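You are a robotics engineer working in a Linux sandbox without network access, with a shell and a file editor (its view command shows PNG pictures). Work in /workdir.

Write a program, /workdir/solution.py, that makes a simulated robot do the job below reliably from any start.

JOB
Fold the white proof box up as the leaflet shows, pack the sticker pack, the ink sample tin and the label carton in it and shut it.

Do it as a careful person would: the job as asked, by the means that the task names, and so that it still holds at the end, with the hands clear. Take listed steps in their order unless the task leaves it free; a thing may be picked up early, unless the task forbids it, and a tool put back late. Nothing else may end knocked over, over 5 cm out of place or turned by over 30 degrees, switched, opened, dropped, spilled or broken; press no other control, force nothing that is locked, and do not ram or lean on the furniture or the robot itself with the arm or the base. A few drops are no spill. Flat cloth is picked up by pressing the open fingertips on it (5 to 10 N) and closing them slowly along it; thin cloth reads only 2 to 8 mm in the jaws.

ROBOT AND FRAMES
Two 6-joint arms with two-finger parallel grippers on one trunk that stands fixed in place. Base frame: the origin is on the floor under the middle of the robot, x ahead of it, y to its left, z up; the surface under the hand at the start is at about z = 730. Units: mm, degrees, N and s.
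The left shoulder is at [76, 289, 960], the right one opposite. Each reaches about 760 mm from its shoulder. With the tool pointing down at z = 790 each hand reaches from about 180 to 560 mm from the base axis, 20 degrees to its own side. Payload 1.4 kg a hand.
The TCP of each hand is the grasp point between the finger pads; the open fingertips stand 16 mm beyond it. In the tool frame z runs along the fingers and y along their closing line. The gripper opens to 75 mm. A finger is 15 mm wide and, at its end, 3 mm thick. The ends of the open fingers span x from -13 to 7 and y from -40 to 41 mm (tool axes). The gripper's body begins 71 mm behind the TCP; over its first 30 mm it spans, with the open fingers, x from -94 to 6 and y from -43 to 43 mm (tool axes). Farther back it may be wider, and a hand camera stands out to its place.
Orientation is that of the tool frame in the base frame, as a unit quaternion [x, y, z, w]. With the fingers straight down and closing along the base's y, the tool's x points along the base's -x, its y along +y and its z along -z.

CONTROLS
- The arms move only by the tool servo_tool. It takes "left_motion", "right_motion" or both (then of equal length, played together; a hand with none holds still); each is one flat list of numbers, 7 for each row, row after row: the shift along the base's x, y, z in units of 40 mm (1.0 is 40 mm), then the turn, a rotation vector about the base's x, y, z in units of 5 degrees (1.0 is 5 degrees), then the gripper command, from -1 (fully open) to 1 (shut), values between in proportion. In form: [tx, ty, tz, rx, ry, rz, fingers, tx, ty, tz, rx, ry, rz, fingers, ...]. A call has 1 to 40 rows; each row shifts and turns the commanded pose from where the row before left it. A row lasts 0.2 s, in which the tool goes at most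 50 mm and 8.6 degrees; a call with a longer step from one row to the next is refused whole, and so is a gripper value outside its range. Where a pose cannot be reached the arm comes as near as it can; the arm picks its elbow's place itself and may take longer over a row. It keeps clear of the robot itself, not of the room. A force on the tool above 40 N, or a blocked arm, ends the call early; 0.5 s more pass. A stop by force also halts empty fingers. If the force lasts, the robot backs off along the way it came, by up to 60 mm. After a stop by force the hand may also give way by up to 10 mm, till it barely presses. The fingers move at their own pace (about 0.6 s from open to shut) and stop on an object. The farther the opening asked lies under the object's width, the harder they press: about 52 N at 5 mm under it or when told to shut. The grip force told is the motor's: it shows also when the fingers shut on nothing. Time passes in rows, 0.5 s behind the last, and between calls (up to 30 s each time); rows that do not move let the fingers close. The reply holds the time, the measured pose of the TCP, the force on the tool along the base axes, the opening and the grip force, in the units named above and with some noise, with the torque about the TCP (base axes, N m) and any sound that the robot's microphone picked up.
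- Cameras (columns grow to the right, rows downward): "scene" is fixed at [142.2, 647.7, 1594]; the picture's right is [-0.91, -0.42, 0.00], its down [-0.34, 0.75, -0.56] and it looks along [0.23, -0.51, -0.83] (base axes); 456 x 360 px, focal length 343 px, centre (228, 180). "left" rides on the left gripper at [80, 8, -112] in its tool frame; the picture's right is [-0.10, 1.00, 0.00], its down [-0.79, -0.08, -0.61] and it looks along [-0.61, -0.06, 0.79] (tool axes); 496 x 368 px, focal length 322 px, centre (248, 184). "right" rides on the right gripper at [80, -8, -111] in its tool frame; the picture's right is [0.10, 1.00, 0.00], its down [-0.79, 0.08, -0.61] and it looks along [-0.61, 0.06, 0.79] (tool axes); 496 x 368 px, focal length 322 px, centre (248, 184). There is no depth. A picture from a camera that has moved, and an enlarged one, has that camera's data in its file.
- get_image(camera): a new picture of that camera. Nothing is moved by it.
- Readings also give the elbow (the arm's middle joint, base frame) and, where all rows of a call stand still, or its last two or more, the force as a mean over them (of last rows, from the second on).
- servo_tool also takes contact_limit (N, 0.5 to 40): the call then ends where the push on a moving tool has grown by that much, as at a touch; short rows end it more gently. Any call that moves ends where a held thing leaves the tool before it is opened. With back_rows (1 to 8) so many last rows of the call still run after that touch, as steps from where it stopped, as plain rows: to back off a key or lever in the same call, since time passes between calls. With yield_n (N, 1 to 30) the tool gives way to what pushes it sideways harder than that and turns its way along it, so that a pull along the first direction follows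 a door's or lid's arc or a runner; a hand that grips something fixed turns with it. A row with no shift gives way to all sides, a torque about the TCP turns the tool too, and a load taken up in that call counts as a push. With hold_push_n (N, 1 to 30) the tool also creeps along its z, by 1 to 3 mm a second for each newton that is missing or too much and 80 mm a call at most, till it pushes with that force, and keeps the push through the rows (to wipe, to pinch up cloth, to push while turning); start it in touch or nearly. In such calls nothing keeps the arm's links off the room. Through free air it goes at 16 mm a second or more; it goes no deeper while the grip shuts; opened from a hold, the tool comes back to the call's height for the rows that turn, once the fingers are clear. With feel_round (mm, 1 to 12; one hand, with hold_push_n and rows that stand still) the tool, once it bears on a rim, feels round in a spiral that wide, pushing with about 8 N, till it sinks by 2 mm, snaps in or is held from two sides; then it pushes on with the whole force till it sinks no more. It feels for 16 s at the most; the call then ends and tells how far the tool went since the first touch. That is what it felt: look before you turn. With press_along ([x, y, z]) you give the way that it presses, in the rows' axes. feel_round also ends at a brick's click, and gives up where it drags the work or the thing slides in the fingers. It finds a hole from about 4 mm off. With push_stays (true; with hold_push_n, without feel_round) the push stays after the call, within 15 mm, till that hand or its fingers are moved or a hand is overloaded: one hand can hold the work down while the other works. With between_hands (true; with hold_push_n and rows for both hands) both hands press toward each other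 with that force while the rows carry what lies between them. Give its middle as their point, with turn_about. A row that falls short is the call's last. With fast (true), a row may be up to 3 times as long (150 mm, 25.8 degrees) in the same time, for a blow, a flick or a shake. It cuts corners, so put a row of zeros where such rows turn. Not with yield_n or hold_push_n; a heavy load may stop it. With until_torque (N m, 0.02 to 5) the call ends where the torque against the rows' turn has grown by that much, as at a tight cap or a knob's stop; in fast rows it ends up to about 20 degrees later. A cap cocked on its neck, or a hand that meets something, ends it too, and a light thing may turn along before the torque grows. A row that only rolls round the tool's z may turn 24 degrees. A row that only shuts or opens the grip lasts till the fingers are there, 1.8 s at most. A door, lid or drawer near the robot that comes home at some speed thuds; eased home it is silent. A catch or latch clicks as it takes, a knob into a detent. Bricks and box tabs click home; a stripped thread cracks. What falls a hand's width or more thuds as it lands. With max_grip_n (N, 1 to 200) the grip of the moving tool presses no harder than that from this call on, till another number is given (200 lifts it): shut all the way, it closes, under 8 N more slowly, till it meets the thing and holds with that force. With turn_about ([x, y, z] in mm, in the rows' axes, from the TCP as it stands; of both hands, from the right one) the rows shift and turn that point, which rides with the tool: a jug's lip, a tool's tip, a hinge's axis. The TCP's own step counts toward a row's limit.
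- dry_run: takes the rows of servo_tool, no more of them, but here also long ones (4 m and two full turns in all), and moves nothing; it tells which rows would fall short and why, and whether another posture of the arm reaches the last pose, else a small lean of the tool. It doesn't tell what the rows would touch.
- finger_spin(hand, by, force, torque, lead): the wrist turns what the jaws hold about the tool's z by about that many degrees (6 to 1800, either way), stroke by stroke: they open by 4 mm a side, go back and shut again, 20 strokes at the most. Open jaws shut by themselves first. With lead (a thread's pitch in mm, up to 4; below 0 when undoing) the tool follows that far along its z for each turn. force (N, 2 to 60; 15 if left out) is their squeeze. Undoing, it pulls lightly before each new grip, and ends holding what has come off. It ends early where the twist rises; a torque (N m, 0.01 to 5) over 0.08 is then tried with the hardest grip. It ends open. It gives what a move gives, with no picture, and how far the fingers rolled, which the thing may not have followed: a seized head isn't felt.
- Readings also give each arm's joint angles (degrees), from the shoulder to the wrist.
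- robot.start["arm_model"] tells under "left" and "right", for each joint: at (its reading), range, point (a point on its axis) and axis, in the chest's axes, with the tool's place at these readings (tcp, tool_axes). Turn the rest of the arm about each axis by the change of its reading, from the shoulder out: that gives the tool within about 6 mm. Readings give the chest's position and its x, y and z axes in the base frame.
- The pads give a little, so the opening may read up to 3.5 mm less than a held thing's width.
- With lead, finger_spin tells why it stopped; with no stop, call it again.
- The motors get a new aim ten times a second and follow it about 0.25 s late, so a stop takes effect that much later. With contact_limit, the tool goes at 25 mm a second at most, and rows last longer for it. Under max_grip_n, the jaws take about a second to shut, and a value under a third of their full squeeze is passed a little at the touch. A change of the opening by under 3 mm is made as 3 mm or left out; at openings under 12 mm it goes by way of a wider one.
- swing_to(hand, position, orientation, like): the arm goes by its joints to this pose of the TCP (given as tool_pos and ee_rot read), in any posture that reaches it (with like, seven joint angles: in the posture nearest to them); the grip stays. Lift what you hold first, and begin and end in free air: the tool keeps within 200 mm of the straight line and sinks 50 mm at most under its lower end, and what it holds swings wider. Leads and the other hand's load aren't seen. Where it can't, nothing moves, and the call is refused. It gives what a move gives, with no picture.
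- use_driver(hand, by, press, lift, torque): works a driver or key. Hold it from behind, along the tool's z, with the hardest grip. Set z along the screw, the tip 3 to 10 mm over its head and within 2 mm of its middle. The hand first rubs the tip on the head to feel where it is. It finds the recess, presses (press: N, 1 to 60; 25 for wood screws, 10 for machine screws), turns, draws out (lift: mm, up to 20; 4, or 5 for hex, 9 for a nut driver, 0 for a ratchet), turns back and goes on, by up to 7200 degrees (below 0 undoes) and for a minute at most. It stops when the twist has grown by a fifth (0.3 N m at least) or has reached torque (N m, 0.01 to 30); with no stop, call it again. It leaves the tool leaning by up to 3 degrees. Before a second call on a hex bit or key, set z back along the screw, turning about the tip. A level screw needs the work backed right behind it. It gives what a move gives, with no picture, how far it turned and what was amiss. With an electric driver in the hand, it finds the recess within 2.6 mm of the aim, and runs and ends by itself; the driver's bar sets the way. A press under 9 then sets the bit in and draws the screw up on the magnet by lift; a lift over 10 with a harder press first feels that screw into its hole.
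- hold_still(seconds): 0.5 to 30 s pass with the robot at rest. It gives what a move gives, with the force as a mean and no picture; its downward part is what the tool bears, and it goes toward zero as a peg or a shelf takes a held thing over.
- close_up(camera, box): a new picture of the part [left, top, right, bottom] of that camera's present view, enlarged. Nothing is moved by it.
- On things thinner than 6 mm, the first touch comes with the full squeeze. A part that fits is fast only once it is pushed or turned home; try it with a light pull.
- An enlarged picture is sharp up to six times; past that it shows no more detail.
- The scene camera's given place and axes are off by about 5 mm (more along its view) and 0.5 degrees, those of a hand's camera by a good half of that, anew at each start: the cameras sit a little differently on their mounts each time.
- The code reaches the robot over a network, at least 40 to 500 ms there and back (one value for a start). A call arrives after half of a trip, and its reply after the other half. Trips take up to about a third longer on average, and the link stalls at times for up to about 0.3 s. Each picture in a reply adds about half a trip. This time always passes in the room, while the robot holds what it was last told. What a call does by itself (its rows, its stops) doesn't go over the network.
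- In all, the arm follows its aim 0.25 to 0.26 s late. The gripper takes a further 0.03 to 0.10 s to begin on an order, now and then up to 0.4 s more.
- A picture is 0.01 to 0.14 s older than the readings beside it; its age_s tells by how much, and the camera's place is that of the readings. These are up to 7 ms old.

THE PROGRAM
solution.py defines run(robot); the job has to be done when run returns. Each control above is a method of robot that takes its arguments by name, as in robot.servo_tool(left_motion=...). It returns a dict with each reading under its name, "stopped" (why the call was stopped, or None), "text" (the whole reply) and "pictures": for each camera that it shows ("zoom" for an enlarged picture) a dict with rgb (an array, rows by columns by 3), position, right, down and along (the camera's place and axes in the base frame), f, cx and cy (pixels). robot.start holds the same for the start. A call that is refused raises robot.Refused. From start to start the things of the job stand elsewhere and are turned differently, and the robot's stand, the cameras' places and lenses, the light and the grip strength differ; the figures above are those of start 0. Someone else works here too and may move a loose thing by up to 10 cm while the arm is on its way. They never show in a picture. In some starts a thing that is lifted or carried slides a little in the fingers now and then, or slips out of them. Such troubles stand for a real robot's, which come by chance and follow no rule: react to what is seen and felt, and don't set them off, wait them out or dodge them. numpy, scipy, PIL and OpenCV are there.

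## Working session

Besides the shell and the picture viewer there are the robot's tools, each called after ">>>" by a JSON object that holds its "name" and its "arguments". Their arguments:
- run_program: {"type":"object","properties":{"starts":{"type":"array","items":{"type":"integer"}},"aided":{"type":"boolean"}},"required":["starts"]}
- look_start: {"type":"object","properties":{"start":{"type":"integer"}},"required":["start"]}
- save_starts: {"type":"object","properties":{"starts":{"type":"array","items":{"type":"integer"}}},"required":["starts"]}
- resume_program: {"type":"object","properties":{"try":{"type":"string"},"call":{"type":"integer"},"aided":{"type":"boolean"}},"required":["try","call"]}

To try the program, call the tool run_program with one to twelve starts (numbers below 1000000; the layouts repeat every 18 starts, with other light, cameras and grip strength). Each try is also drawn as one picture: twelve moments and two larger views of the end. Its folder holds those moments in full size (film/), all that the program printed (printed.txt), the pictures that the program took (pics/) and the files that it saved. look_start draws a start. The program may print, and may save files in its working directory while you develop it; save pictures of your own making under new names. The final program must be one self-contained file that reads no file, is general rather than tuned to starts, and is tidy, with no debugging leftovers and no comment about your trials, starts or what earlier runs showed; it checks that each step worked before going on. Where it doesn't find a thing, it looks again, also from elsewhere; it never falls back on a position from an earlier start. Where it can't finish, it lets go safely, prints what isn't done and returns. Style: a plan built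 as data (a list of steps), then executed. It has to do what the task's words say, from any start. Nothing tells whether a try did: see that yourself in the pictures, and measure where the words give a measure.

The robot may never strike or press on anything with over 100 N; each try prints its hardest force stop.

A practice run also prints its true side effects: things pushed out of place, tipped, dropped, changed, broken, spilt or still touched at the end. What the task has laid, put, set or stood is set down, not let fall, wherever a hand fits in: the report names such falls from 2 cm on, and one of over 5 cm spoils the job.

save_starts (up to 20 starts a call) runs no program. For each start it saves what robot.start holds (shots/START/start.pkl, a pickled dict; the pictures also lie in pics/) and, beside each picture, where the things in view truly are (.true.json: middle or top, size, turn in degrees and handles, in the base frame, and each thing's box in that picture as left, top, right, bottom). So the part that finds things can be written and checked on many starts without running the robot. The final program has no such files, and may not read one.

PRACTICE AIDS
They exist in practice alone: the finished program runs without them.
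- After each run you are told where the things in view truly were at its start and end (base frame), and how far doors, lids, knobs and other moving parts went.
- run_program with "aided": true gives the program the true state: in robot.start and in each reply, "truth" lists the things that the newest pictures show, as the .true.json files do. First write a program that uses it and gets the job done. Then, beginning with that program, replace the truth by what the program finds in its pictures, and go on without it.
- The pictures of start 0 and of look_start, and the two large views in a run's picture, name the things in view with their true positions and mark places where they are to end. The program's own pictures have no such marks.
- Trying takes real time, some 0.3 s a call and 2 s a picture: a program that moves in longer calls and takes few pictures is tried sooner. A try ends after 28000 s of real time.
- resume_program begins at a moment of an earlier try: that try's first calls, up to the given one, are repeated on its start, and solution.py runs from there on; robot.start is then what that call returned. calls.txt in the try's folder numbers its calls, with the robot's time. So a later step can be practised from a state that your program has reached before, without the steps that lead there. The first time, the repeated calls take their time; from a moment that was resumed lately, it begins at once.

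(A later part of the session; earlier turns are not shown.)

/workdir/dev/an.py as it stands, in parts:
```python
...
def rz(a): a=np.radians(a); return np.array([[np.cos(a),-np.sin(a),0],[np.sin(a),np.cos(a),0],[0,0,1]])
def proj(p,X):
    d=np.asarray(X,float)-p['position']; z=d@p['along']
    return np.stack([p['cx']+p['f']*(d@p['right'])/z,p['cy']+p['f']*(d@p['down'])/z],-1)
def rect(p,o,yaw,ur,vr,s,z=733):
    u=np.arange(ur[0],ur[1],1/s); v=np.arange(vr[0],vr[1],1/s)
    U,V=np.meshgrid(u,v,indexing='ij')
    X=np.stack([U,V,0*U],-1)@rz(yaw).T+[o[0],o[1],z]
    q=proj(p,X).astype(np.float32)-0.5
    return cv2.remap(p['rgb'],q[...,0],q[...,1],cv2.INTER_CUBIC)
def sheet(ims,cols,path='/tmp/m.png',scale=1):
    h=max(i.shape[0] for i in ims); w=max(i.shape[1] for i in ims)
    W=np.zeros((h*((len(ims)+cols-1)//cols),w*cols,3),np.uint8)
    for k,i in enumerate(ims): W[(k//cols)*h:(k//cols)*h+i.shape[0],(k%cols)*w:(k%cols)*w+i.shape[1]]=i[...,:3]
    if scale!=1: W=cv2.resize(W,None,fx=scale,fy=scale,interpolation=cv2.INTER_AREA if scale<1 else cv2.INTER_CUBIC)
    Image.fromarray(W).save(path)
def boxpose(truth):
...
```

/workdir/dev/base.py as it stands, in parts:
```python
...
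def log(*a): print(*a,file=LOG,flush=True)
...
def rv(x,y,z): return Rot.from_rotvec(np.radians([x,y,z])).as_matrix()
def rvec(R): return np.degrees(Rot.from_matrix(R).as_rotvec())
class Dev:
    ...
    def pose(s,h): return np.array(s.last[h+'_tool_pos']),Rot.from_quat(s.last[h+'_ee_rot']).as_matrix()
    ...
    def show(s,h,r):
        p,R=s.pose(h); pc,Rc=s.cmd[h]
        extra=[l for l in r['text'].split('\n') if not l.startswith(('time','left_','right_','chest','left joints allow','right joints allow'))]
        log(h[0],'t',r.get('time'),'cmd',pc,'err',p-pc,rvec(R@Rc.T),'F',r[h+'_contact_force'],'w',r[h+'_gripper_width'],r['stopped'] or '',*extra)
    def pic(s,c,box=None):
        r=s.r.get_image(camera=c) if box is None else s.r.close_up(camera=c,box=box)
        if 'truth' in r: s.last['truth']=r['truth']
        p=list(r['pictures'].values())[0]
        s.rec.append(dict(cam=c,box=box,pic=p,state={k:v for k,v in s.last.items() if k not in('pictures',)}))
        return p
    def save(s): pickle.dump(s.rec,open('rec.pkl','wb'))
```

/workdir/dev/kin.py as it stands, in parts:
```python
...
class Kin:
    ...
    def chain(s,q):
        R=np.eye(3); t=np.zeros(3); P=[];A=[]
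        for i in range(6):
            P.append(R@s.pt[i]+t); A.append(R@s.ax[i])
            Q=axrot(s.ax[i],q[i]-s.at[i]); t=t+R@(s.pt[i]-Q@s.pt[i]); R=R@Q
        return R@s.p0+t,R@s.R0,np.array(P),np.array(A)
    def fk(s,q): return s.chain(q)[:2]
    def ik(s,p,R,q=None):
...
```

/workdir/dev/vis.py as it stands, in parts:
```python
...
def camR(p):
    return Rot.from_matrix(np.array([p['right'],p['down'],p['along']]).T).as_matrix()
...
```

View /tmp/m.png

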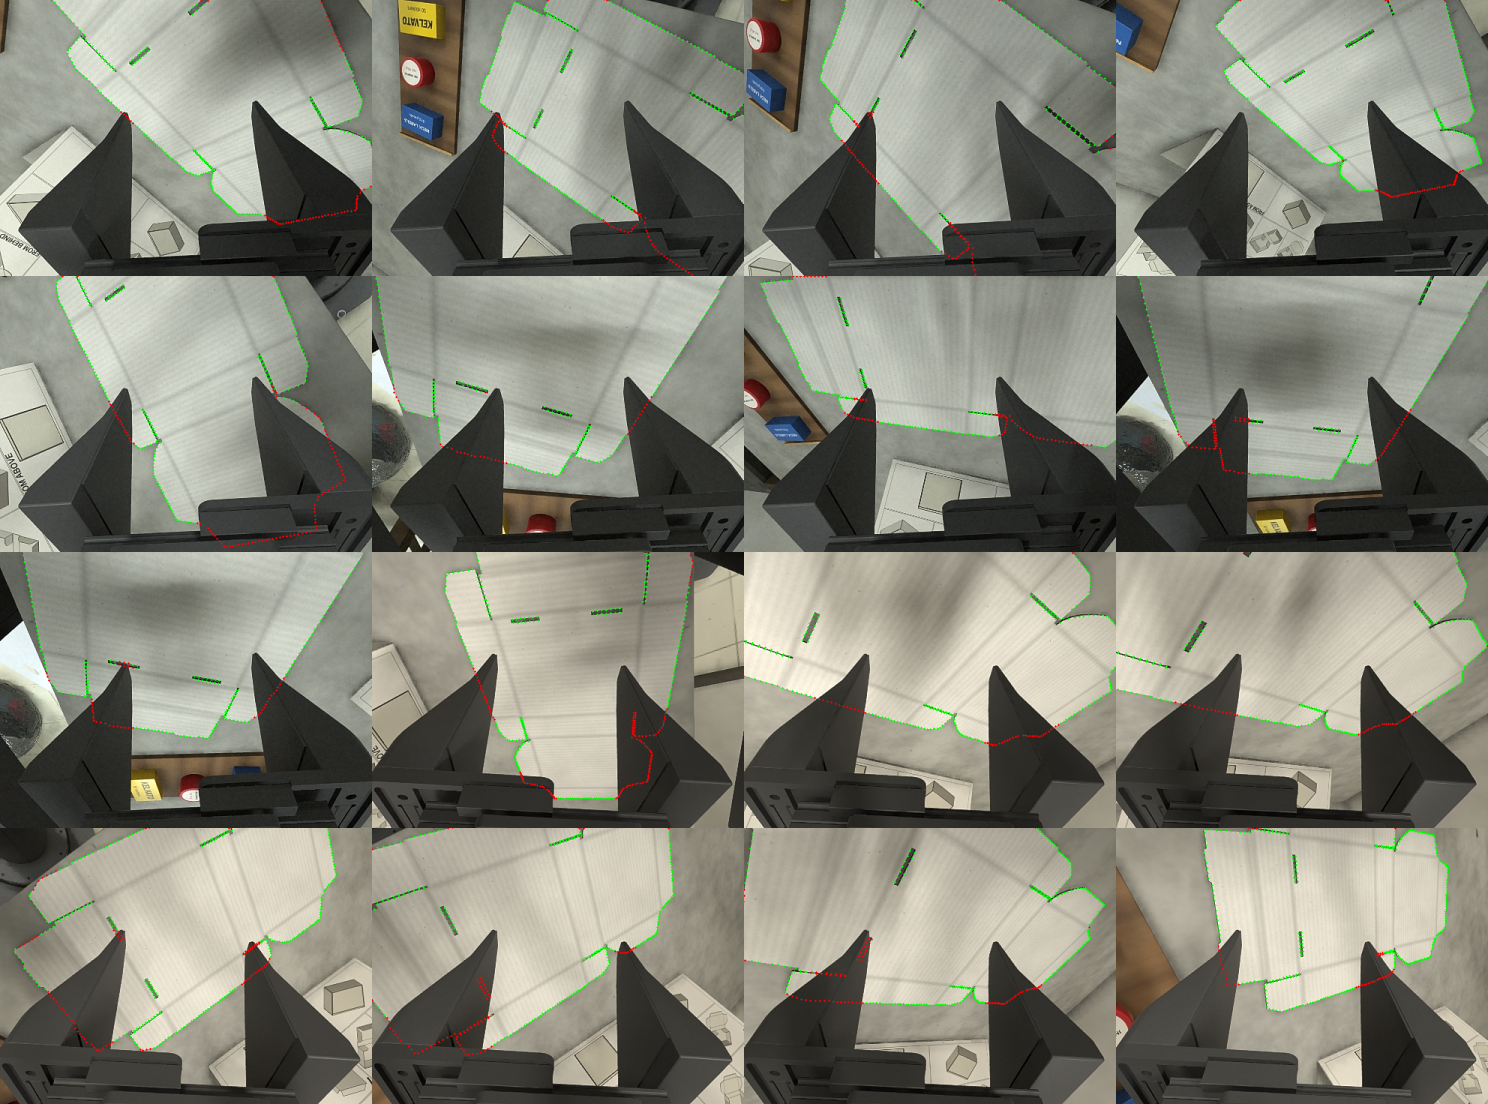

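```bash
cd /workdir; cat > /tmp/b.py <<'E'
import sys; sys.path.insert(0,'dev')
from an import *; from vis import *; from kin import *
from scipy.optimize import least_squares
np.set_printoptions(precision=2)
for run in sys.argv[1:]:
  st=pickle.load(open(run+'/start.pkl','rb')); fits=pickle.load(open(run+'/fits.pkl','rb'))
  for h in ('left','right'):
    K=Kin(st,h); F=[f for f in fits if f['h']==h]
    Q=np.array([np.array(f['state'][h+'_joint angles'])[J] for f in F]); dQ=np.sign(np.diff(np.r_[[K.at],Q],axis=0))
    def grav(q):
        a,B,P,A=K.chain(q); g=np.array([0,0,-9.81e-3])
        ms=[(1.47,(P[1]+P[2])/2,1),(.98,(P[2]+P[3])/2,2),(.47,(P[3]+P[4])/2,3),(.4,P[5],4),(.7,a+B@[-44,0,-95],5)]
        return np.array([sum(A[j]@np.cross(c-P[j],m*g) for m,c,k in ms if k>=j) for j in range(6)])
    G=np.array([grav(q) for q in Q])
    def res(x,use,raw=False):
        out=[]
        for f,q,dq,g in zip(F,Q,dQ,G):
            e=x[:6]+use[0]*x[12:18]*g+use[1]*x[18:24]*dq+use[2]*x[24:30]*np.tanh(g/.05)+use[3]*x[30:36]*(q-Q.mean(0))/50
            a,B=K.fk(q); a2,B2=K.fk(q+e); D=B2@B.T
            p=f['pic']; C=a2+D@(p['position']-a)+B2@x[6:9]; R=D@camR(p)@Rot.from_rotvec(np.radians(x[9:12])).as_matrix()
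            r=np.r_[C-f['C'],np.degrees(Rot.from_matrix(f['R'].T@R).as_rotvec())]
            if raw:
                t=f['R'].T@(a2-C); out.append(np.r_[C+R@t-f['C']-f['R']@t,r[3:]])
            else:
                H=np.linalg.inv(np.linalg.inv(f['H'])*1+np.diag([.3**2]*3+[.08**2]*3))
                out.append(np.linalg.cholesky(H).T@r)
        if raw: return np.array(out)
        return np.r_[np.concatenate(out),x/np.r_[[4]*6,[3]*3,[.5]*3,[2]*24]]
    for use in ((0,0,0,0),(1,0,0,0),(1,1,0,0),(1,0,1,0),(1,1,1,1)):
        s=least_squares(res,np.zeros(36),args=(use,),loss='soft_l1'); r=res(s.x,use,True)
        print(run[-2:],h,use,'cost %.0f'%s.cost,'rms',np.sqrt((r**2).mean(0)))
        if use in((1,0,0,0),(1,1,1,1)): print('    ',s.x[:6],s.x[6:12],*[s.x[12+6*i:18+6*i] for i in range(4) if use[i]])
E
time python3 /tmp/b.py runs/006_start11 runs/006_start13
```

```text
11 left (0, 0, 0, 0) cost 316 rms [2.67 3.81 2.1  0.44 0.45 0.3 ]
11 left (1, 0, 0, 0) cost 197 rms [1.67 3.13 1.29 0.52 0.38 0.25]
     [-1.69  4.04 -4.7   5.94  0.28 -2.96] [-5.18 -1.2   7.81  0.24  0.17  0.3 ] [-0.   -0.18  0.14  1.03 -0.37 -0.02]
11 left (1, 1, 0, 0) cost 176 rms [1.35 2.97 1.25 0.48 0.33 0.23]
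11 left (1, 0, 1, 0) cost 196 rms [1.67 3.12 1.3  0.51 0.39 0.26]
11 left (1, 1, 1, 1) cost 146 rms [1.19 2.63 1.22 0.48 0.36 0.23]
     [-1.56  2.8  -3.02  5.8   0.26 -2.91] [-3.71 -1.    4.47 -0.09  0.11  0.24] [-0.   -0.02 -0.09 -0.19 -0.04  0.  ] [-0.09 -0.03 -0.04 -0.05 -0.11 -0.03] [ 0.    0.6  -0.63  0.12  0.13  0.05] [-0.75 -2.   -0.68 -0.94  0.87  0.  ]
11 right (0, 0, 0, 0) cost 180 rms [1.23 1.93 0.9  0.3  0.26 0.15]
11 right (1, 0, 0, 0) cost 149 rms [1.   1.7  0.76 0.24 0.19 0.17]
     [ 0.25  0.77 -1.07  0.43  1.73 -1.71] [-5.    0.87  3.99  0.47 -0.03 -0.07] [ 0.   -0.01  0.1   0.58 -0.2   0.01]
11 right (1, 1, 0, 0) cost 103 rms [0.85 1.29 0.82 0.2  0.15 0.13]
11 right (1, 0, 1, 0) cost 146 rms [1.03 1.67 0.74 0.23 0.2  0.17]
11 right (1, 1, 1, 1) cost 86 rms [0.81 0.93 0.92 0.18 0.13 0.16]
     [ 0.41  0.58 -1.23  0.45  1.68 -1.6 ] [-4.76  0.53  3.11  0.31  0.08  0.01] [-0.    0.01  0.18 -0.11  0.41 -0.04] [-0.14 -0.03  0.04 -0.03  0.04 -0.06] [ 0.    0.14 -0.3   0.1   0.1  -0.82] [-0.35 -0.59 -0.58 -0.77  0.38  0.  ]
13 left (0, 0, 0, 0) cost 163 rms [1.15 1.93 1.11 0.32 0.21 0.15]
13 left (1, 0, 0, 0) cost 121 rms [0.83 1.28 1.12 0.3  0.19 0.14]
     [-0.18  0.22 -0.52  1.26  1.05 -0.57] [-2.93 -2.69  6.26  0.09  0.09  0.24] [ 0.    0.04 -0.07  1.1  -0.28 -0.  ]
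13 left (1, 1, 0, 0) cost 90 rms [0.74 1.09 1.05 0.24 0.19 0.11]
13 left (1, 0, 1, 0) cost 116 rms [0.83 1.29 1.08 0.29 0.18 0.15]
13 left (1, 1, 1, 1) cost 75 rms [0.82 1.01 0.85 0.23 0.19 0.13]
     [-0.13 -1.37 -0.59  1.22  1.02 -0.55] [-2.33 -2.66  4.53 -0.05  0.06  0.21] [-0.    0.31 -0.04  0.17  1.12 -0.02] [-0.14  0.01  0.01 -0.01 -0.09 -0.02] [ 0.   -0.33 -0.15  0.09  0.09 -0.33] [-0.15 -2.33 -0.28 -0.61  1.04 -0.02]
13 right (0, 0, 0, 0) cost 309 rms [2.3  2.98 2.   0.28 0.31 0.15]
13 right (1, 0, 0, 0) cost 223 rms [1.59 2.59 1.07 0.3  0.28 0.18]
     [-0.82  3.39 -3.95  3.12  0.66 -4.82] [-3.66  0.35  3.5   0.38 -0.4  -0.43] [ 0.   -0.13  0.31  0.49 -1.09  0.01]
13 right (1, 1, 0, 0) cost 172 rms [1.12 2.09 1.19 0.29 0.24 0.15]
13 right (1, 0, 1, 0) cost 223 rms [1.59 2.6  1.07 0.3  0.28 0.18]
13 right (1, 1, 1, 1) cost 150 rms [0.86 1.7  1.06 0.29 0.25 0.18]
     [-0.75  3.7  -5.58  3.62  0.78 -4.86] [-2.92  0.28  2.24  0.2  -0.16 -0.21] [-0.   -0.22  0.78 -0.96 -0.31  0.03] [-0.16 -0.08 -0.06 -0.06 -0.02 -0.11] [-0.    0.72 -0.89 -0.   -0.    0.57] [-0.57  0.31 -0.41 -1.52  0.27  0.02]
real	2m15.163s
user	2m14.812s
sys	0m0.052s
```

```bash
cd /workdir; cat > /tmp/c.py <<'E'
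import sys; sys.path.insert(0,'dev')
from an import *; from vis import *; from kin import *
from scipy.optimize import least_squares
cal={}
for run in sys.argv[1:]:
  st=pickle.load(open(run+'/start.pkl','rb')); fits=pickle.load(open(run+'/fits.pkl','rb'))
  for h in ('left','right'):
    K=Kin(st,h); F=[f for f in fits if f['h']==h]
    Q=np.array([np.array(f['state'][h+'_joint angles'])[J] for f in F])
    def res(x):
        out=[]
        for f,q in zip(F,Q):
            a,B=K.fk(q); a2,B2=K.fk(q+x[:6]); D=B2@B.T
            p=f['pic']; C=a2+D@(p['position']-a)+B2@x[6:9]; R=D@camR(p)@Rot.from_rotvec(np.radians(x[9:12])).as_matrix()
            r=np.r_[C-f['C'],np.degrees(Rot.from_matrix(f['R'].T@R).as_rotvec())]
            H=np.linalg.inv(np.linalg.inv(f['H'])*1+np.diag([.3**2]*3+[.08**2]*3))
            out.append(np.linalg.cholesky(H).T@r)
        return np.r_[np.concatenate(out),x/np.r_[[4]*6,[1]*3,[.3]*3]]
    s=least_squares(res,np.zeros(12),loss='soft_l1'); print(run,h,s.x,s.cost)
    cal[int(run.split('start')[1]),h]=s.x
pickle.dump(cal,open('dev/cal.pkl','wb'))
E
python3 /tmp/c.py runs/006_start11 runs/006_start13
cat > dev/rig.py <<'E'
from base import *
from kin import *
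from an import boxpose,rz
import os
def tool(z,y):
    z=np.array(z,float); z/=np.linalg.norm(z); y=np.array(y,float); y-=z*(y@z); y/=np.linalg.norm(y)
    return np.array([np.cross(y,z),y,z]).T
SHORT={'left side':'LS','right side':'RS','front wall':'FW','wall top':'WT','inner wall':'IW','back wall':'BW','lid':'LID','lid flap':'FL','left lid wing':'LW','right lid wing':'RW','left front ear':'LFE','right front ear':'RFE','left back ear':'LBE','right back ear':'RBE'}
class Rig(Dev):
    def __init__(s,robot,start):
        super().__init__(robot)
        st=pickle.load(open(f'/workdir/shots/{start}/start.pkl','rb')); cal=pickle.load(open('/workdir/dev/cal.pkl','rb'))
        s.K={h:Kin(st,h) for h in s.cmd}; s.off={h:cal[start,h][:6].copy() for h in s.cmd}
        s.fix={h:np.zeros(3) for h in s.cmd}
        s.g={h:(-1 if s.last[h+'_gripper_width']>70 else 1-s.last[h+'_gripper_width']/37.5) for h in s.cmd}
        s.aim={h:s.true(h) for h in s.cmd}
        s.setbox()
    def setbox(s):
        s.o,s.yaw=boxpose(s.last['truth']); s.B=rz(s.yaw)
    def q(s,h): return np.array(s.last[h+'_joint angles'])[J]
    def true(s,h):
        p,R=s.K[h].fk(s.q(h)+s.off[h]); return p+s.fix[h],R
    def tip(s,h,pt=(-3,0,16)):
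        p,R=s.true(h); return s.B.T@(p+R@np.array(pt)-s.o)
    def mk(s,h,pts,v,w):
        """pts: (tip in box frame, R in box frame, grip)"""
        K=s.K[h]; q=s.q(h)+s.off[h]; p0,R0=s.aim[h]; pc,Rc=s.cmd[h]; rows=[]
        for p,R,g,n in pts:
            n=n or int(max(1,np.ceil(np.linalg.norm(p-p0)/v),np.ceil(np.linalg.norm(rvec(R@R0.T))/w)))
            for k in range(1,n+1):
                f=k/n; q,e=K.ik(p0+f*(p-p0)-s.fix[h],rv(*(f*rvec(R@R0.T)))@R0,q)
                if e>1: log('UNREACH',h,q,e); raise RuntimeError('unreach')
                a,A=K.fk(q-s.off[h]); rows.append(list(np.r_[(a-pc)/40,rvec(A@Rc.T)/5,g])); pc,Rc=a,A
            p0,R0=p,R
        return rows,(p0,R0),(pc,Rc)
    def conv(s,h,pts,pt):
        out=[]; R=s.aim[h][1]
        for e in pts:
            e=list(e)+[None]*(4-len(e))
            if e[1] is not None: R=s.B@e[1]
            if e[2] is not None: s.g[h]=e[2]
            out.append((s.o+s.B@np.array(e[0],float)-R@np.array(pt),R,s.g[h],e[3]))
        return out
    def path(s,h,pts,pt=(-3,0,16),v=25,w=6,note='',**k):
        rows,aim,cmd=s.mk(h,s.conv(h,pts,pt),v,w)
        for i in range(0,len(rows),40):
            r=s.r.servo_tool(**{h+'_motion':[float(x) for row in rows[i:i+40] for x in row]},**k); s.last.update(r); s.n+=1
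            extra=[l for l in r['text'].split('\n') if not l.startswith(('time','left_','right_','chest','left joints allow','right joints allow','stops so'))]
            if r['stopped'] or 'out of reach' in r['text']: break
        s.aim[h]=aim; s.cmd[h]=cmd
        if r['stopped'] or 'out of reach' in r['text'] or 'hold_push_n' in k: s.cmd[h]=s.pose(h); s.aim[h]=s.true(h)
        log(s.n,h[0],note,'aim',np.array(pts[-1][0],float),'at',s.tip(h,pt),'F',s.B.T@r[h+'_contact_force'],'w',r[h+'_gripper_width'],(r['stopped'] or '')[:100],*[e[:150] for e in extra if not r['stopped']])
        return r
    def to(s,h,p,R=None,g=None,n=None,**k): return s.path(h,[(p,R,g,n)],**k)
    def look(s,c='scene',at=(0,0,20),size=300):
        if c=='scene':
            from an import proj
            p=s.scene if hasattr(s,'scene') else None
            if p is None: p=s.scene=s.pic('scene'); s.n+=1; s.rec.pop()
            X=s.o+s.B@np.array(at,float); q=proj(p,X); k=size/2*p['f']/np.linalg.norm(X-p['position'])
            s.pic('scene',[int(max(0,q[0]-k*1.27)),int(max(0,q[1]-k)),int(min(456,q[0]+k*1.27)),int(min(360,q[1]+k))])
        else: s.pic(c)
        s.n+=1
        s.angles()
    def angles(s):
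        th={t['name']:t for t in s.last['truth']}
        s.ang={v:th['white proof box '+k]['now'] for k,v in SHORT.items() if 'white proof box '+k in th}
        b=th.get('white proof box',{})
        log('    pic',len(s.rec)-1,b.get('centre'),b.get('yaw'),b.get('tilt'),' '.join(f'{k}={v:.0f}' for k,v in s.ang.items() if abs(v)>.5))
E
cat > solution.py <<'E'
import sys,os
sys.path.insert(0,'/workdir/dev')
from rig import *
def run(robot):
    d=Rig(robot,13)
    try: go(d)
    finally: d.save()
def go(d):
    Rr=tool([0,.5,-.866],[-1,0,0])
    d.to('right',[20,-30,60],Rr,1); d.to('right',[20,-30,15]); d.to('right',[20,-30,-10],v=3,contact_limit=3)
    d.to('right',d.tip('right'),hold_push_n=8,push_stays=True,n=5)
    for tilt in (0,25):
        t=np.radians(tilt)
        R=tool([np.sin(t),0,-np.cos(t)],[0,1,0])
        d.to('left',[-158,30,60],R,1); d.to('left',[-158,30,15]); d.to('left',[-158,30,-10],v=3,contact_limit=3)
        z=d.tip('left')[2]
        d.look('left')
        for u in (-150,-145,-140,-135,-130):
            d.to('left',[u,30,z-1],v=3)
        d.look('left')
        for u,zz in ((-130,6),(-130,12),(-130,20)):
            d.to('left',[u,30,z+zz],v=3); d.look('left')
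        d.to('left',[-165,30,z+20]); d.look('left')
E
cat > dev/show.py <<'E'
import sys; sys.path.insert(0,'/workdir/dev')
from an import *
import os
run=sorted(glob.glob('/workdir/runs/*'),key=os.path.getmtime)[-1] if len(sys.argv)<2 or sys.argv[1]=='-' else sys.argv[1]
rec=pickle.load(open(run+'/rec.pkl','rb'))
idx=eval(sys.argv[2]) if len(sys.argv)>2 else range(len(rec))
ims=[]
for i in idx:
    im=rec[i]['pic']['rgb'].copy(); cv2.putText(im,str(i),(4,24),0,.9,(255,255,0),2); ims.append(im)
n=len(ims); cols=3 if n<=6 else 4 if n<=16 else 5
sheet(ims,cols,scale=min(1,(1300 if n>6 else 1490)/(496*cols)))
E
```

```text
runs/006_start11 left [-1.6  2.  -3.1  5.6  0.3 -2.8 -6.3 -0.6  6.8  0.2  0.1  0.3] 325.37224978320745
runs/006_start11 right [ 0.3  0.7 -0.4  0.3  1.6 -1.6 -5.4  0.7  2.5  0.5 -0.1 -0.2] 185.44060442315805
runs/006_start13 left [-0.3  0.6 -0.5  1.   1.  -0.5 -3.2 -2.6  4.1  0.1  0.   0.4] 168.98808264827957
runs/006_start13 right [-0.8  1.8 -2.1  3.4  0.6 -4.9 -4.6  0.   4.7  0.4 -0.5 -0.3] 316.26165966203143
```

>>> {"name": "run_program", "arguments": {"starts": [13], "aided": true}}

```text
start 13: the program ran to its end; ended at 40 s after 40 calls; force stops 0; side effects: none; picture: runs/007_start13/film.png
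truly, at the start (base frame, mm): white proof box middle [362.0, 59.0, 731.0], turned -11.0 degrees; sticker pack middle [306.0, -268.0, 749.0], turned -82.0 degrees; white proof box inside top [362.0, 61.0, 733.0], turned -11.0 degrees; ink sample tin middle [394.0, -265.0, 753.0], turned -85.0 degrees; label carton middle [483.0, -249.0, 752.0], turned -89.0 degrees; white proof box left side middle [247.0, 81.0, 731.0], turned to 0.0 degrees (shut 90.0, open 0.0); proofs board middle [398.0, -260.0, 737.0], turned -85.0 degrees; white proof box left front ear middle [226.0, -29.0, 731.0], turned to -0.0 degrees (shut 90.0, open 0.0); white proof box front wall middle [340.0, -51.0, 731.0], turned to -0.0 degrees (shut 90.0, open 0.0); white proof box inner wall middle [330.0, -106.0, 731.0], turned to -0.0 degrees (shut 90.0, open 0.0); white proof box wall top middle [335.0, -79.0, 731.0], turned to -0.0 degrees (shut 90.0, open 0.0); white proof box left back ear middle [269.0, 190.0, 731.0], turned to 0.0 degrees (shut 90.0, open 0.0); white proof box back wall middle [383.0, 169.0, 731.0], turned to -0.0 degrees (shut 90.0, open 0.0); white proof box right side middle [476.0, 37.0, 731.0], turned to 0.0 degrees (shut 90.0, open 0.0); white proof box right front ear middle [455.0, -74.0, 731.0], turned to -0.0 degrees (shut 90.0, open 0.0); white proof box right back ear middle [497.0, 146.0, 731.0], turned to 0.0 degrees (shut 90.0, open 0.0)
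truly, at the end (base frame, mm): white proof box middle [362.0, 59.0, 731.0], turned -11.0 degrees; sticker pack middle [306.0, -268.0, 749.0], turned -82.0 degrees; white proof box inside top [362.0, 61.0, 733.0], turned -11.0 degrees; label carton middle [483.0, -249.0, 752.0], turned -89.0 degrees; white proof box front wall middle [340.0, -51.0, 731.0], turned to -0.0 degrees (shut 90.0, open 0.0); white proof box wall top middle [335.0, -79.0, 731.0], turned to -0.0 degrees (shut 90.0, open 0.0); white proof box left side middle [247.0, 81.0, 731.0], turned to 0.0 degrees (shut 90.0, open 0.0); white proof box inner wall middle [330.0, -106.0, 731.0], turned to -0.0 degrees (shut 90.0, open 0.0); white proof box right front ear middle [455.0, -74.0, 731.0], turned to -0.0 degrees (shut 90.0, open 0.0); white proof box left back ear middle [269.0, 190.0, 731.0], turned to 0.0 degrees (shut 90.0, open 0.0); white proof box left front ear middle [226.0, -29.0, 731.0], turned to -0.0 degrees (shut 90.0, open 0.0); white proof box right side middle [476.0, 37.0, 731.0], turned to 0.0 degrees (shut 90.0, open 0.0); white proof box back wall middle [383.0, 169.0, 731.0], turned to -0.0 degrees (shut 90.0, open 0.0); white proof box left lid wing middle [299.0, 297.0, 731.0], turned to 0.0 degrees (shut 90.0, open 0.0); proofs board middle [398.0, -260.0, 737.0], turned -85.0 degrees; white proof box right back ear middle [497.0, 146.0, 731.0], turned to 0.0 degrees (shut 90.0, open 0.0)
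truly, parts that move: white proof box left side turns from 90 (shut) to 0 (open) degrees: 0 at the start, 0 to 0 on the way, 0 at the end; white proof box left front ear turns from 90 (shut) to 0 (open) degrees: -0 at the start, -0 to -0 on the way, -0 at the end; white proof box front wall turns from 90 (shut) to 0 (open) degrees: -0 at the start, -0 to -0 on the way, -0 at the end; white proof box inner wall turns from 90 (shut) to 0 (open) degrees: -0 at the start, -0 to -0 on the way, -0 at the end; white proof box wall top turns from 90 (shut) to 0 (open) degrees: -0 at the start, -0 to -0 on the way, -0 at the end; white proof box left back ear turns from 90 (shut) to 0 (open) degrees: 0 at the start, 0 to 0 on the way, 0 at the end; white proof box back wall turns from 90 (shut) to 0 (open) degrees: -0 at the start, -0 to -0 on the way, -0 at the end; white proof box right side turns from 90 (shut) to 0 (open) degrees: 0 at the start, 0 to 0 on the way, 0 at the end
```

```bash
cd /workdir; R=$(ls -dt runs/* | head -1); cut -c1-250 $R/log.txt; python3 dev/show.py
```

```text
1 r  aim [ 20. -30.  60.] at [  21.  -119.5  108.1] F [-0.5 -1.7  0.4] w 0.0  right hand out of reach, approached as far as the arm can: row 10 (row 10: the arm would meet the other arm; short by 11.0 mm and 3.0 degrees)
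2 r  aim [ 20. -30.  15.] at [  20.7 -101.4   86.1] F [-0.7 -2.2  0.5] w 0.0  right hand out of reach, approached as far as the arm can: row 2 (row 2: the arm would meet the other arm; short by 12.0 mm and 0.0 degrees)
3 r  aim [ 20. -30. -10.] at [  19.9 -101.2   84. ] F [-1.  -2.1  0.9] w 0.0  right hand out of reach, approached as far as the arm can: row 3 (row 3: the arm would meet the other arm; short by 3.0 mm and 0.0 degrees)
4 r  aim [  19.9 -101.2   84. ] at [  19.9 -101.2   84. ] F [-1.1 -2.2  0.3] w 0.0  right hand out of reach, approached as far as the arm can: row 1 (row 1: the arm would meet the robot's body; short by 0.0 mm and 0.0 degrees)
5 l  aim [-158.   30.   60.] at [-79.9 -31.9 196.6] F [0.2 1.  0.3] w 0.0  left hand out of reach, approached as far as the arm can: row 1 (row 1: the arm would meet the other arm; short by 24.0 mm and 1.0 degrees)
6 l  aim [-158.   30.   15.] at [-79.5 -32.2 192.3] F [ 2.9 -0.1  1.2] w 0.0  left hand out of reach, approached as far as the arm can: row 1 (row 1: the arm would meet the other arm; short by 19.0 mm and 0.0 degrees)
7 l  aim [-158.   30.  -10.] at [-78.4 -32.2 191.4] F [ 0.1 -0.2 -0.4] w 0.0 stopped in row 2 (left hand): the force on the tool changed by as much as was asked (forearm on the 
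    pic 0 [362.0, 59.0, 731.0] -11.0 0 
9 l  aim [-150.    30.   190.4] at [-149.6   27.4  190.7] F [ 1.5 -2.5  0.4] w 0.0 
10 l  aim [-145.    30.   190.4] at [-147.1   29.8  190.7] F [-2.8  1.7 -1.1] w 0.0 
11 l  aim [-140.    30.   190.4] at [-142.1   30.1  190.4] F [-1.8  0.6 -0.8] w 0.0 
12 l  aim [-135.    30.   190.4] at [-137.8   30.3  189.8] F [-2.   1.2 -1.5] w 0.0 
13 l  aim [-130.    30.   190.4] at [-132.8   29.7  189.5] F [-3.8  0.9 -1.2] w 0.0 
    pic 1 [362.0, 59.0, 731.0] -11.0 0 
15 l  aim [-130.    30.   197.4] at [-131.1   28.7  195.4] F [-1.5  0.7 -1.1] w 0.0 
    pic 2 [362.0, 59.0, 731.0] -11.0 0 
17 l  aim [-130.    30.   203.4] at [-130.7   29.1  200.3] F [-1.8  0.4 -0.8] w 0.0 
    pic 3 [362.0, 59.0, 731.0] -11.0 0 
19 l  aim [-130.    30.   211.4] at [-131.8   29.2  206.6] F [-0.4  0.2 -1.1] w 0.0 
    pic 4 [362.0, 59.0, 731.0] -11.0 0 
21 l  aim [-165.    30.   211.4] at [-163.5   29.   209.4] F [ 1.8 -1.   1.1] w 0.0 
    pic 5 [362.0, 59.0, 731.0] -11.0 0 
23 l  aim [-158.   30.   60.] at [-158.    26.6   63.1] F [ 0.1 -0.2  1.9] w 0.0 
24 l  aim [-158.   30.   15.] at [-158.2   26.2   62.9] F [-0.2  0.3  0.8] w 0.0  left hand out of reach, approached as far as the arm can: row 1 (row 1: the arm would meet the robot's body; short by 22.0 mm and 0.0 degrees)
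25 l  aim [-158.   30.  -10.] at [-158.2   26.3   61.9] F [-0.4 -0.2  0.1] w 0.0  left hand out of reach, approached as far as the arm can: row 2 (row 2: the arm would meet the robot's body; short by 3.0 mm and 0.0 degrees)
    pic 6 [362.0, 59.0, 731.0] -11.0 0 
27 l  aim [-150.    30.    60.9] at [-152.4   33.5   57.6] F [-3.1  1.1 -0.1] w 0.0 
28 l  aim [-145.    30.    60.9] at [-148.4   33.4   56.8] F [-2.5  2.2  0.7] w 0.0 
29 l  aim [-140.    30.    60.9] at [-145.4   34.4   57.2] F [-1.5  0.6  0. ] w 0.0 
30 l  aim [-135.    30.    60.9] at [-141.1   34.3   57.6] F [-1.6  1.3  0. ] w 0.0 
31 l  aim [-130.    30.    60.9] at [-134.7   34.6   57.3] F [-2.3  0.6  0.2] w 0.0 
    pic 7 [362.0, 59.0, 731.0] -11.0 0 
33 l  aim [-130.    30.    67.9] at [-134.9   34.9   61.9] F [ 0.6 -1.1 -0.7] w 0.0 
    pic 8 [362.0, 59.0, 731.0] -11.0 0 
35 l  aim [-130.    30.    73.9] at [-134.6   34.1   68.9] F [-0.6  0.3 -1.9] w 0.0 
    pic 9 [362.0, 59.0, 731.0] -11.0 0 
37 l  aim [-130.    30.    81.9] at [-133.7   33.9   75.1] F [-0.5 -1.2 -1. ] w 0.0 
    pic 10 [362.0, 59.0, 731.0] -11.0 0 
39 l  aim [-165.    30.    81.9] at [-165.2   29.6   78.2] F [ 1.5 -1.8 -0.8] w 0.0 
    pic 11 [362.0, 59.0, 731.0] -11.0 0 
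```

View /tmp/m.png

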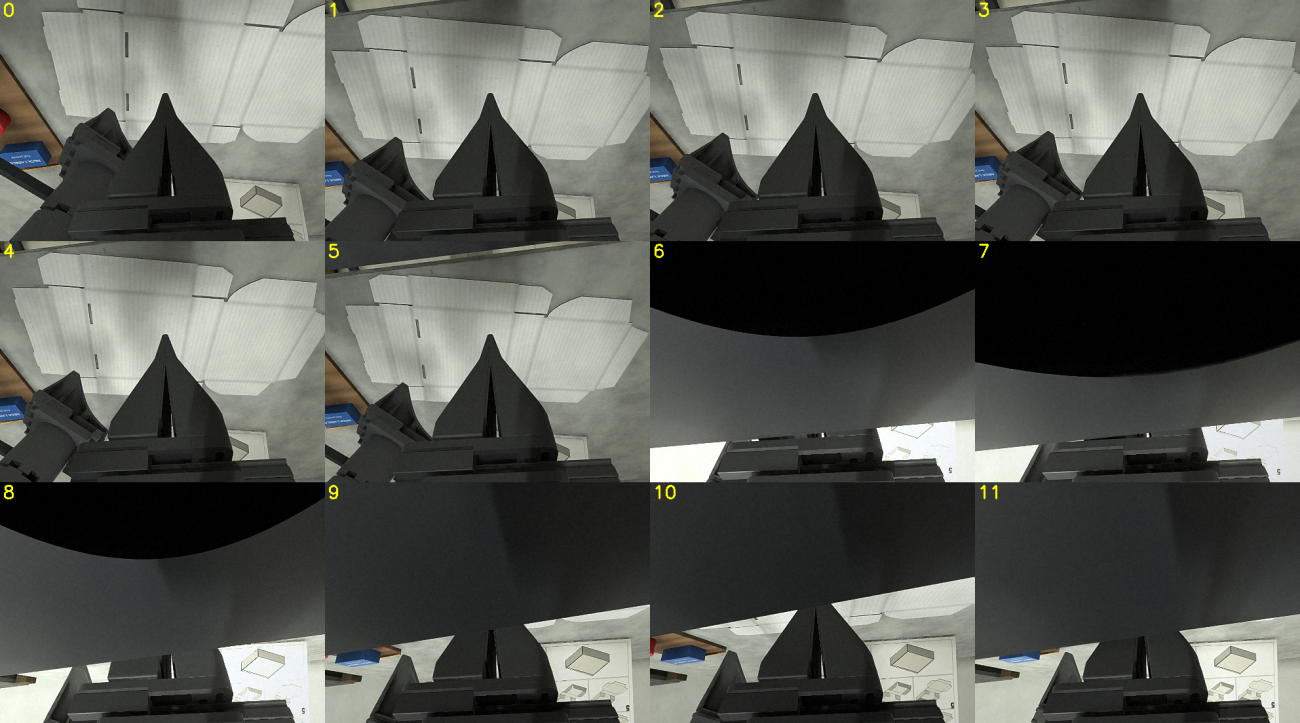

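```bash
cd /workdir; python3 - <<'E'
import sys; sys.path.insert(0,'dev')
from an import *
def back(p,q,z):
    d=p['along']+p['right']*(q[0]-p['cx'])/p['f']+p['down']*(q[1]-p['cy'])/p['f']; return p['position']+d*(z-p['position'][2])/d[2]
def tri(obs):
    A=0;b=0
    for s,q in obs:
        p=pickle.load(open(f'shots/{s}/start.pkl','rb'))['pictures']['scene']
        d=p['along']+p['right']*(q[0]-p['cx'])/p['f']+p['down']*(q[1]-p['cy'])/p['f']; d/=np.linalg.norm(d); M=np.eye(3)-np.outer(d,d); A=A+M; b=b+M@p['position']
    return np.linalg.solve(A,b)
print('plate front-left',tri([(0,(256,295)),(1,(632-456,312)),(3,(88,604-360)),(8,(1125-912,1000-720))]))
print('plate back-left',tri([(0,(372,347)),(3,(58,700-360)),(8,(1208-912,1052-720))]))
ims=[]
for s in range(18):
    st=pickle.load(open(f'shots/{s}/start.pkl','rb'))
    im=rect(st['pictures']['scene'],(0,0),180,(-950,-50),(-700,600),.23,z=730).copy()
    for x in range(100,950,100):
        for y in range(-600,700,100): cv2.circle(im,(int((700-y)*.23),int((950-x)*.23)),2 if y==0 or x==500 else 1,(255,0,0),-1)
    cv2.putText(im,str(s),(4,18),0,.6,(255,255,0),2); ims.append(im)
sheet(ims,5)
E
```

```text
plate front-left [164.7 434.3 881.8]
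plate back-left [-69.3 428.1 872.5]
```

View /tmp/m.png

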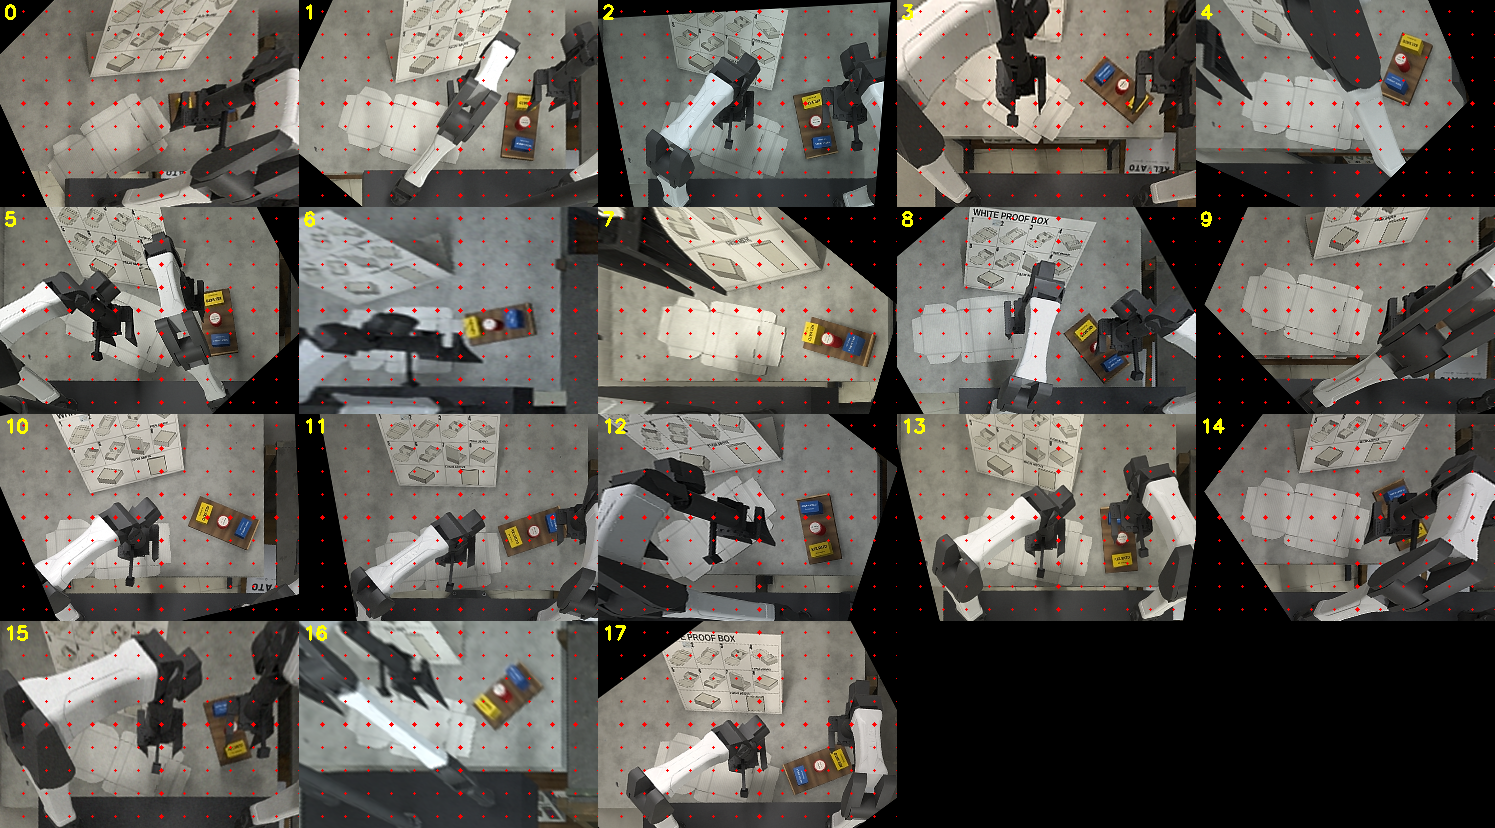

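```bash
cd /workdir; cat > solution.py <<'E'
import sys,os
sys.path.insert(0,'/workdir/dev')
from rig import *
def run(robot):
    d=Rig(robot,13)
    try: go(d)
    finally: d.save()
def go(d):
    Rl=tool([0,-.3,-1],[1,0,0])
    d.to('left',[-100,150,150],Rl,1)
    Rr=tool([.2,.6,-.866],[-1,0,0])
    d.to('right',[20,-50,60],Rr,1); d.to('right',[20,-50,15]); d.to('right',[20,-50,-10],v=3,contact_limit=3)
    d.to('right',d.tip('right'),hold_push_n=8,push_stays=True,n=5)
    for lean in (0,.4):
        R=tool([lean,-.4,-1],[1,0,0])
        d.to('left',[-152,60,60],R,1); d.to('left',[-152,60,15]); d.to('left',[-152,60,-10],v=3,contact_limit=3)
        z=d.tip('left')[2]
        d.look('left')
        for u in (-145,-140,-135,-130):
            d.to('left',[u,60,z-1],v=3)
        d.look('left')
        for u,zz in ((-130,6),(-130,12),(-130,20)):
            d.to('left',[u,60,z+zz],v=3); d.look('left')
        d.to('left',[-160,60,z+20]); d.look('left')
E
cat > dev/tail.sh <<'E'
cd /workdir; R=$(ls -dt runs/* | head -1); echo $R; cut -c1-${W:-200} $R/log.txt | tail -n ${N:-200}; tail -n 5 $R/printed.txt | cut -c1-300; python3 dev/show.py $R $1
E
```

```text
(no output)
```

>>> {"name": "run_program", "arguments": {"starts": [13], "aided": true}}

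```text
start 13: the program ran to its end; ended at 39 s after 39 calls; force stops 0; side effects: proof box is still touched; picture: runs/008_start13/film.png
truly, at the start (base frame, mm): white proof box middle [362.0, 59.0, 731.0], turned -11.0 degrees; sticker pack middle [306.0, -268.0, 749.0], turned -82.0 degrees; white proof box inside top [362.0, 61.0, 733.0], turned -11.0 degrees; ink sample tin middle [394.0, -265.0, 753.0], turned -85.0 degrees; label carton middle [483.0, -249.0, 752.0], turned -89.0 degrees; white proof box left side middle [247.0, 81.0, 731.0], turned to 0.0 degrees (shut 90.0, open 0.0); proofs board middle [398.0, -260.0, 737.0], turned -85.0 degrees; white proof box left front ear middle [226.0, -29.0, 731.0], turned to -0.0 degrees (shut 90.0, open 0.0); white proof box front wall middle [340.0, -51.0, 731.0], turned to -0.0 degrees (shut 90.0, open 0.0); white proof box inner wall middle [330.0, -106.0, 731.0], turned to -0.0 degrees (shut 90.0, open 0.0); white proof box wall top middle [335.0, -79.0, 731.0], turned to -0.0 degrees (shut 90.0, open 0.0); white proof box left back ear middle [269.0, 190.0, 731.0], turned to 0.0 degrees (shut 90.0, open 0.0); white proof box back wall middle [383.0, 169.0, 731.0], turned to -0.0 degrees (shut 90.0, open 0.0); white proof box right side middle [476.0, 37.0, 731.0], turned to 0.0 degrees (shut 90.0, open 0.0); white proof box right front ear middle [455.0, -74.0, 731.0], turned to -0.0 degrees (shut 90.0, open 0.0); white proof box right back ear middle [497.0, 146.0, 731.0], turned to 0.0 degrees (shut 90.0, open 0.0)
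truly, at the end (base frame, mm): white proof box middle [376.0, 76.0, 731.0], turned -10.0 degrees; sticker pack middle [306.0, -268.0, 749.0], turned -82.0 degrees; white proof box inside top [376.0, 78.0, 733.0], turned -10.0 degrees; ink sample tin middle [394.0, -265.0, 753.0], turned -85.0 degrees; label carton middle [483.0, -249.0, 752.0], turned -89.0 degrees; white proof box front wall middle [357.0, -34.0, 732.0], turned to 0.0 degrees (shut 90.0, open 0.0); white proof box wall top middle [352.0, -62.0, 732.0], turned to -0.0 degrees (shut 90.0, open 0.0); white proof box left side middle [261.0, 96.0, 732.0], turned to 0.0 degrees (shut 90.0, open 0.0); white proof box right front ear middle [472.0, -54.0, 732.0], turned to 0.0 degrees (shut 90.0, open 0.0); white proof box left back ear middle [279.0, 205.0, 732.0], turned to 0.0 degrees (shut 90.0, open 0.0); white proof box right side middle [491.0, 57.0, 732.0], turned to 0.0 degrees (shut 90.0, open 0.0); white proof box inner wall middle [348.0, -90.0, 732.0], turned to -0.0 degrees (shut 90.0, open 0.0); white proof box left front ear middle [242.0, -15.0, 732.0], turned to 0.0 degrees (shut 90.0, open 0.0); white proof box back wall middle [394.0, 186.0, 731.0], turned to 0.0 degrees (shut 90.0, open 0.0); white proof box right back ear middle [509.0, 166.0, 732.0], turned to 0.0 degrees (shut 90.0, open 0.0); white proof box left lid wing middle [308.0, 312.0, 732.0], turned to 0.0 degrees (shut 90.0, open 0.0)
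truly, parts that move: white proof box left side turns from 90 (shut) to 0 (open) degrees: 0 at the start, 0 to 0 on the way, 0 at the end; white proof box left front ear turns from 90 (shut) to 0 (open) degrees: -0 at the start, -0 to -0 on the way, 0 at the end; white proof box front wall turns from 90 (shut) to 0 (open) degrees: -0 at the start, -0 to -0 on the way, 0 at the end; white proof box inner wall turns from 90 (shut) to 0 (open) degrees: -0 at the start, -0 to -0 on the way, -0 at the end; white proof box wall top turns from 90 (shut) to 0 (open) degrees: -0 at the start, -0 to -0 on the way, -0 at the end; white proof box left back ear turns from 90 (shut) to 0 (open) degrees: 0 at the start, 0 to 0 on the way, 0 at the end; white proof box back wall turns from 90 (shut) to 0 (open) degrees: -0 at the start, -0 to -0 on the way, 0 at the end; white proof box right side turns from 90 (shut) to 0 (open) degrees: 0 at the start, 0 to 0 on the way, 0 at the end
```

```bash
sh /workdir/dev/tail.sh
```

```text
runs/008_start13
1 l  aim [-100.  150.  150.] at [-97.2 149.5 151.1] F [ 2.6 -0.8  0.8] w 0.0 
2 r  aim [ 20. -50.  60.] at [ 22.4 -51.3  65.2] F [1.5 2.3 1.2] w 0.0 
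3 r  aim [ 20. -50.  15.] at [ 24.  -48.7  20.9] F [ 0.  -0.2  2.5] w 0.0 
4 r  aim [ 20. -50. -10.] at [ 24.3 -48.    8.2] F [-0.2 -0.2 -1. ] w 0.0 stopped in row 6 (right hand): the force on the tool changed by as much as was asked; the commanded 
5 r  aim [ 24.3 -48.    8.2] at [ 27.8 -41.2   7.3] F [-0.6 -3.6  4.4] w 0.0 
6 l  aim [-152.   60.   60.] at [-146.2   59.5   64.9] F [0.1 0.8 1.6] w 0.0 
7 l  aim [-152.   60.   15.] at [-146.3   59.1   18.6] F [-0.1  0.6  2.5] w 0.0 
8 l  aim [-152.   60.  -10.] at [-148.    59.4    3.1] F [-0.4  0.3  0.4] w 0.0 stopped in row 7 (left hand): the force on the tool changed by as much as was asked; the commanded p
    pic 0 [375.0, 75.0, 731.0] -10.0 0 
10 l  aim [-145.    60.     2.1] at [-148.    60.8    3.2] F [-1.5  0.1  0.7] w 0.0 
11 l  aim [-140.    60.     2.1] at [-142.5   61.2    3. ] F [-1.3 -1.   0.6] w 0.0 
12 l  aim [-135.    60.     2.1] at [-142.4   61.2    3.1] F [-3.   0.   3.6] w 0.0 
13 l  aim [-130.    60.     2.1] at [-141.8   61.4    3. ] F [-3.3  0.4  4.3] w 0.0 
    pic 1 [375.0, 75.0, 731.0] -10.0 0 
15 l  aim [-130.    60.     9.1] at [-137.4   60.1    6.5] F [-0.2 -0.1 -1.6] w 0.0 
    pic 2 [375.0, 76.0, 731.0] -10.0 0 
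17 l  aim [-130.    60.    15.1] at [-134.7   60.6   12.6] F [ 1.8 -1.  -3.3] w 0.0 
    pic 3 [375.0, 76.0, 731.0] -10.0 0 
19 l  aim [-130.    60.    23.1] at [-135.3   60.4   20.1] F [-0.6 -0.4 -1.2] w 0.0 
    pic 4 [375.0, 76.0, 731.0] -10.0 0 
21 l  aim [-160.    60.    23.1] at [-162.2   60.9   21.1] F [ 3.8 -0.8 -1.5] w 0.0 
    pic 5 [375.0, 76.0, 731.0] -10.0 0 
23 l  aim [-152.   60.   60.] at [-156.5   61.    47.9] F [ 2.1 -0.7 -0.8] w 0.0  left hand out of reach, approached as far as the arm can: row 3 (row 3: the arm would meet the robot's body; short by 
24 l  aim [-152.   60.   15.] at [-156.5   61.    47.9] F [ 1.8 -1.6  0.6] w 0.0  left hand out of reach, approached as far as the arm can: row 1 (row 1: the arm would meet the robot's body; short by 
25 l  aim [-152.   60.  -10.] at [-156.5   61.    47.9] F [ 1.4  0.1 -0.7] w 0.0  left hand out of reach, approached as far as the arm can: row 2 (row 2: the arm would meet the robot's body; short by 
    pic 6 [376.0, 76.0, 731.0] -10.0 0 
27 l  aim [-145.    60.    46.9] at [-146.8   59.6   45.6] F [-1.7 -0.   0.2] w 0.0 
28 l  aim [-140.    60.    46.9] at [-141.9   60.3   45.4] F [-1.9 -0.4  0.5] w 0.0 
29 l  aim [-135.    60.    46.9] at [-137.9   61.6   43.6] F [-1.1  0.4  0.8] w 0.0 
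30 l  aim [-130.    60.    46.9] at [-131.    60.2   45.5] F [-1.6  0.8  0.5] w 0.0 
    pic 7 [376.0, 76.0, 731.0] -10.0 0 
32 l  aim [-130.    60.    53.9] at [-132.9   61.5   49.3] F [-1.1 -0.4 -2.4] w 0.0 
    pic 8 [376.0, 76.0, 731.0] -10.0 0 
34 l  aim [-130.    60.    59.9] at [-131.7   61.8   55.4] F [ 0.1 -0.9 -2.3] w 0.0 
    pic 9 [376.0, 76.0, 731.0] -10.0 0 
36 l  aim [-130.    60.    67.9] at [-131.7   60.9   63.4] F [-0.5  0.8 -2.2] w 0.0 
    pic 10 [376.0, 76.0, 731.0] -10.0 0 
38 l  aim [-160.    60.    67.9] at [-156.5   56.4   67.4] F [ 1.5 -0.1 -1.2] w 0.0 
    pic 11 [376.0, 76.0, 731.0] -10.0 0 
```

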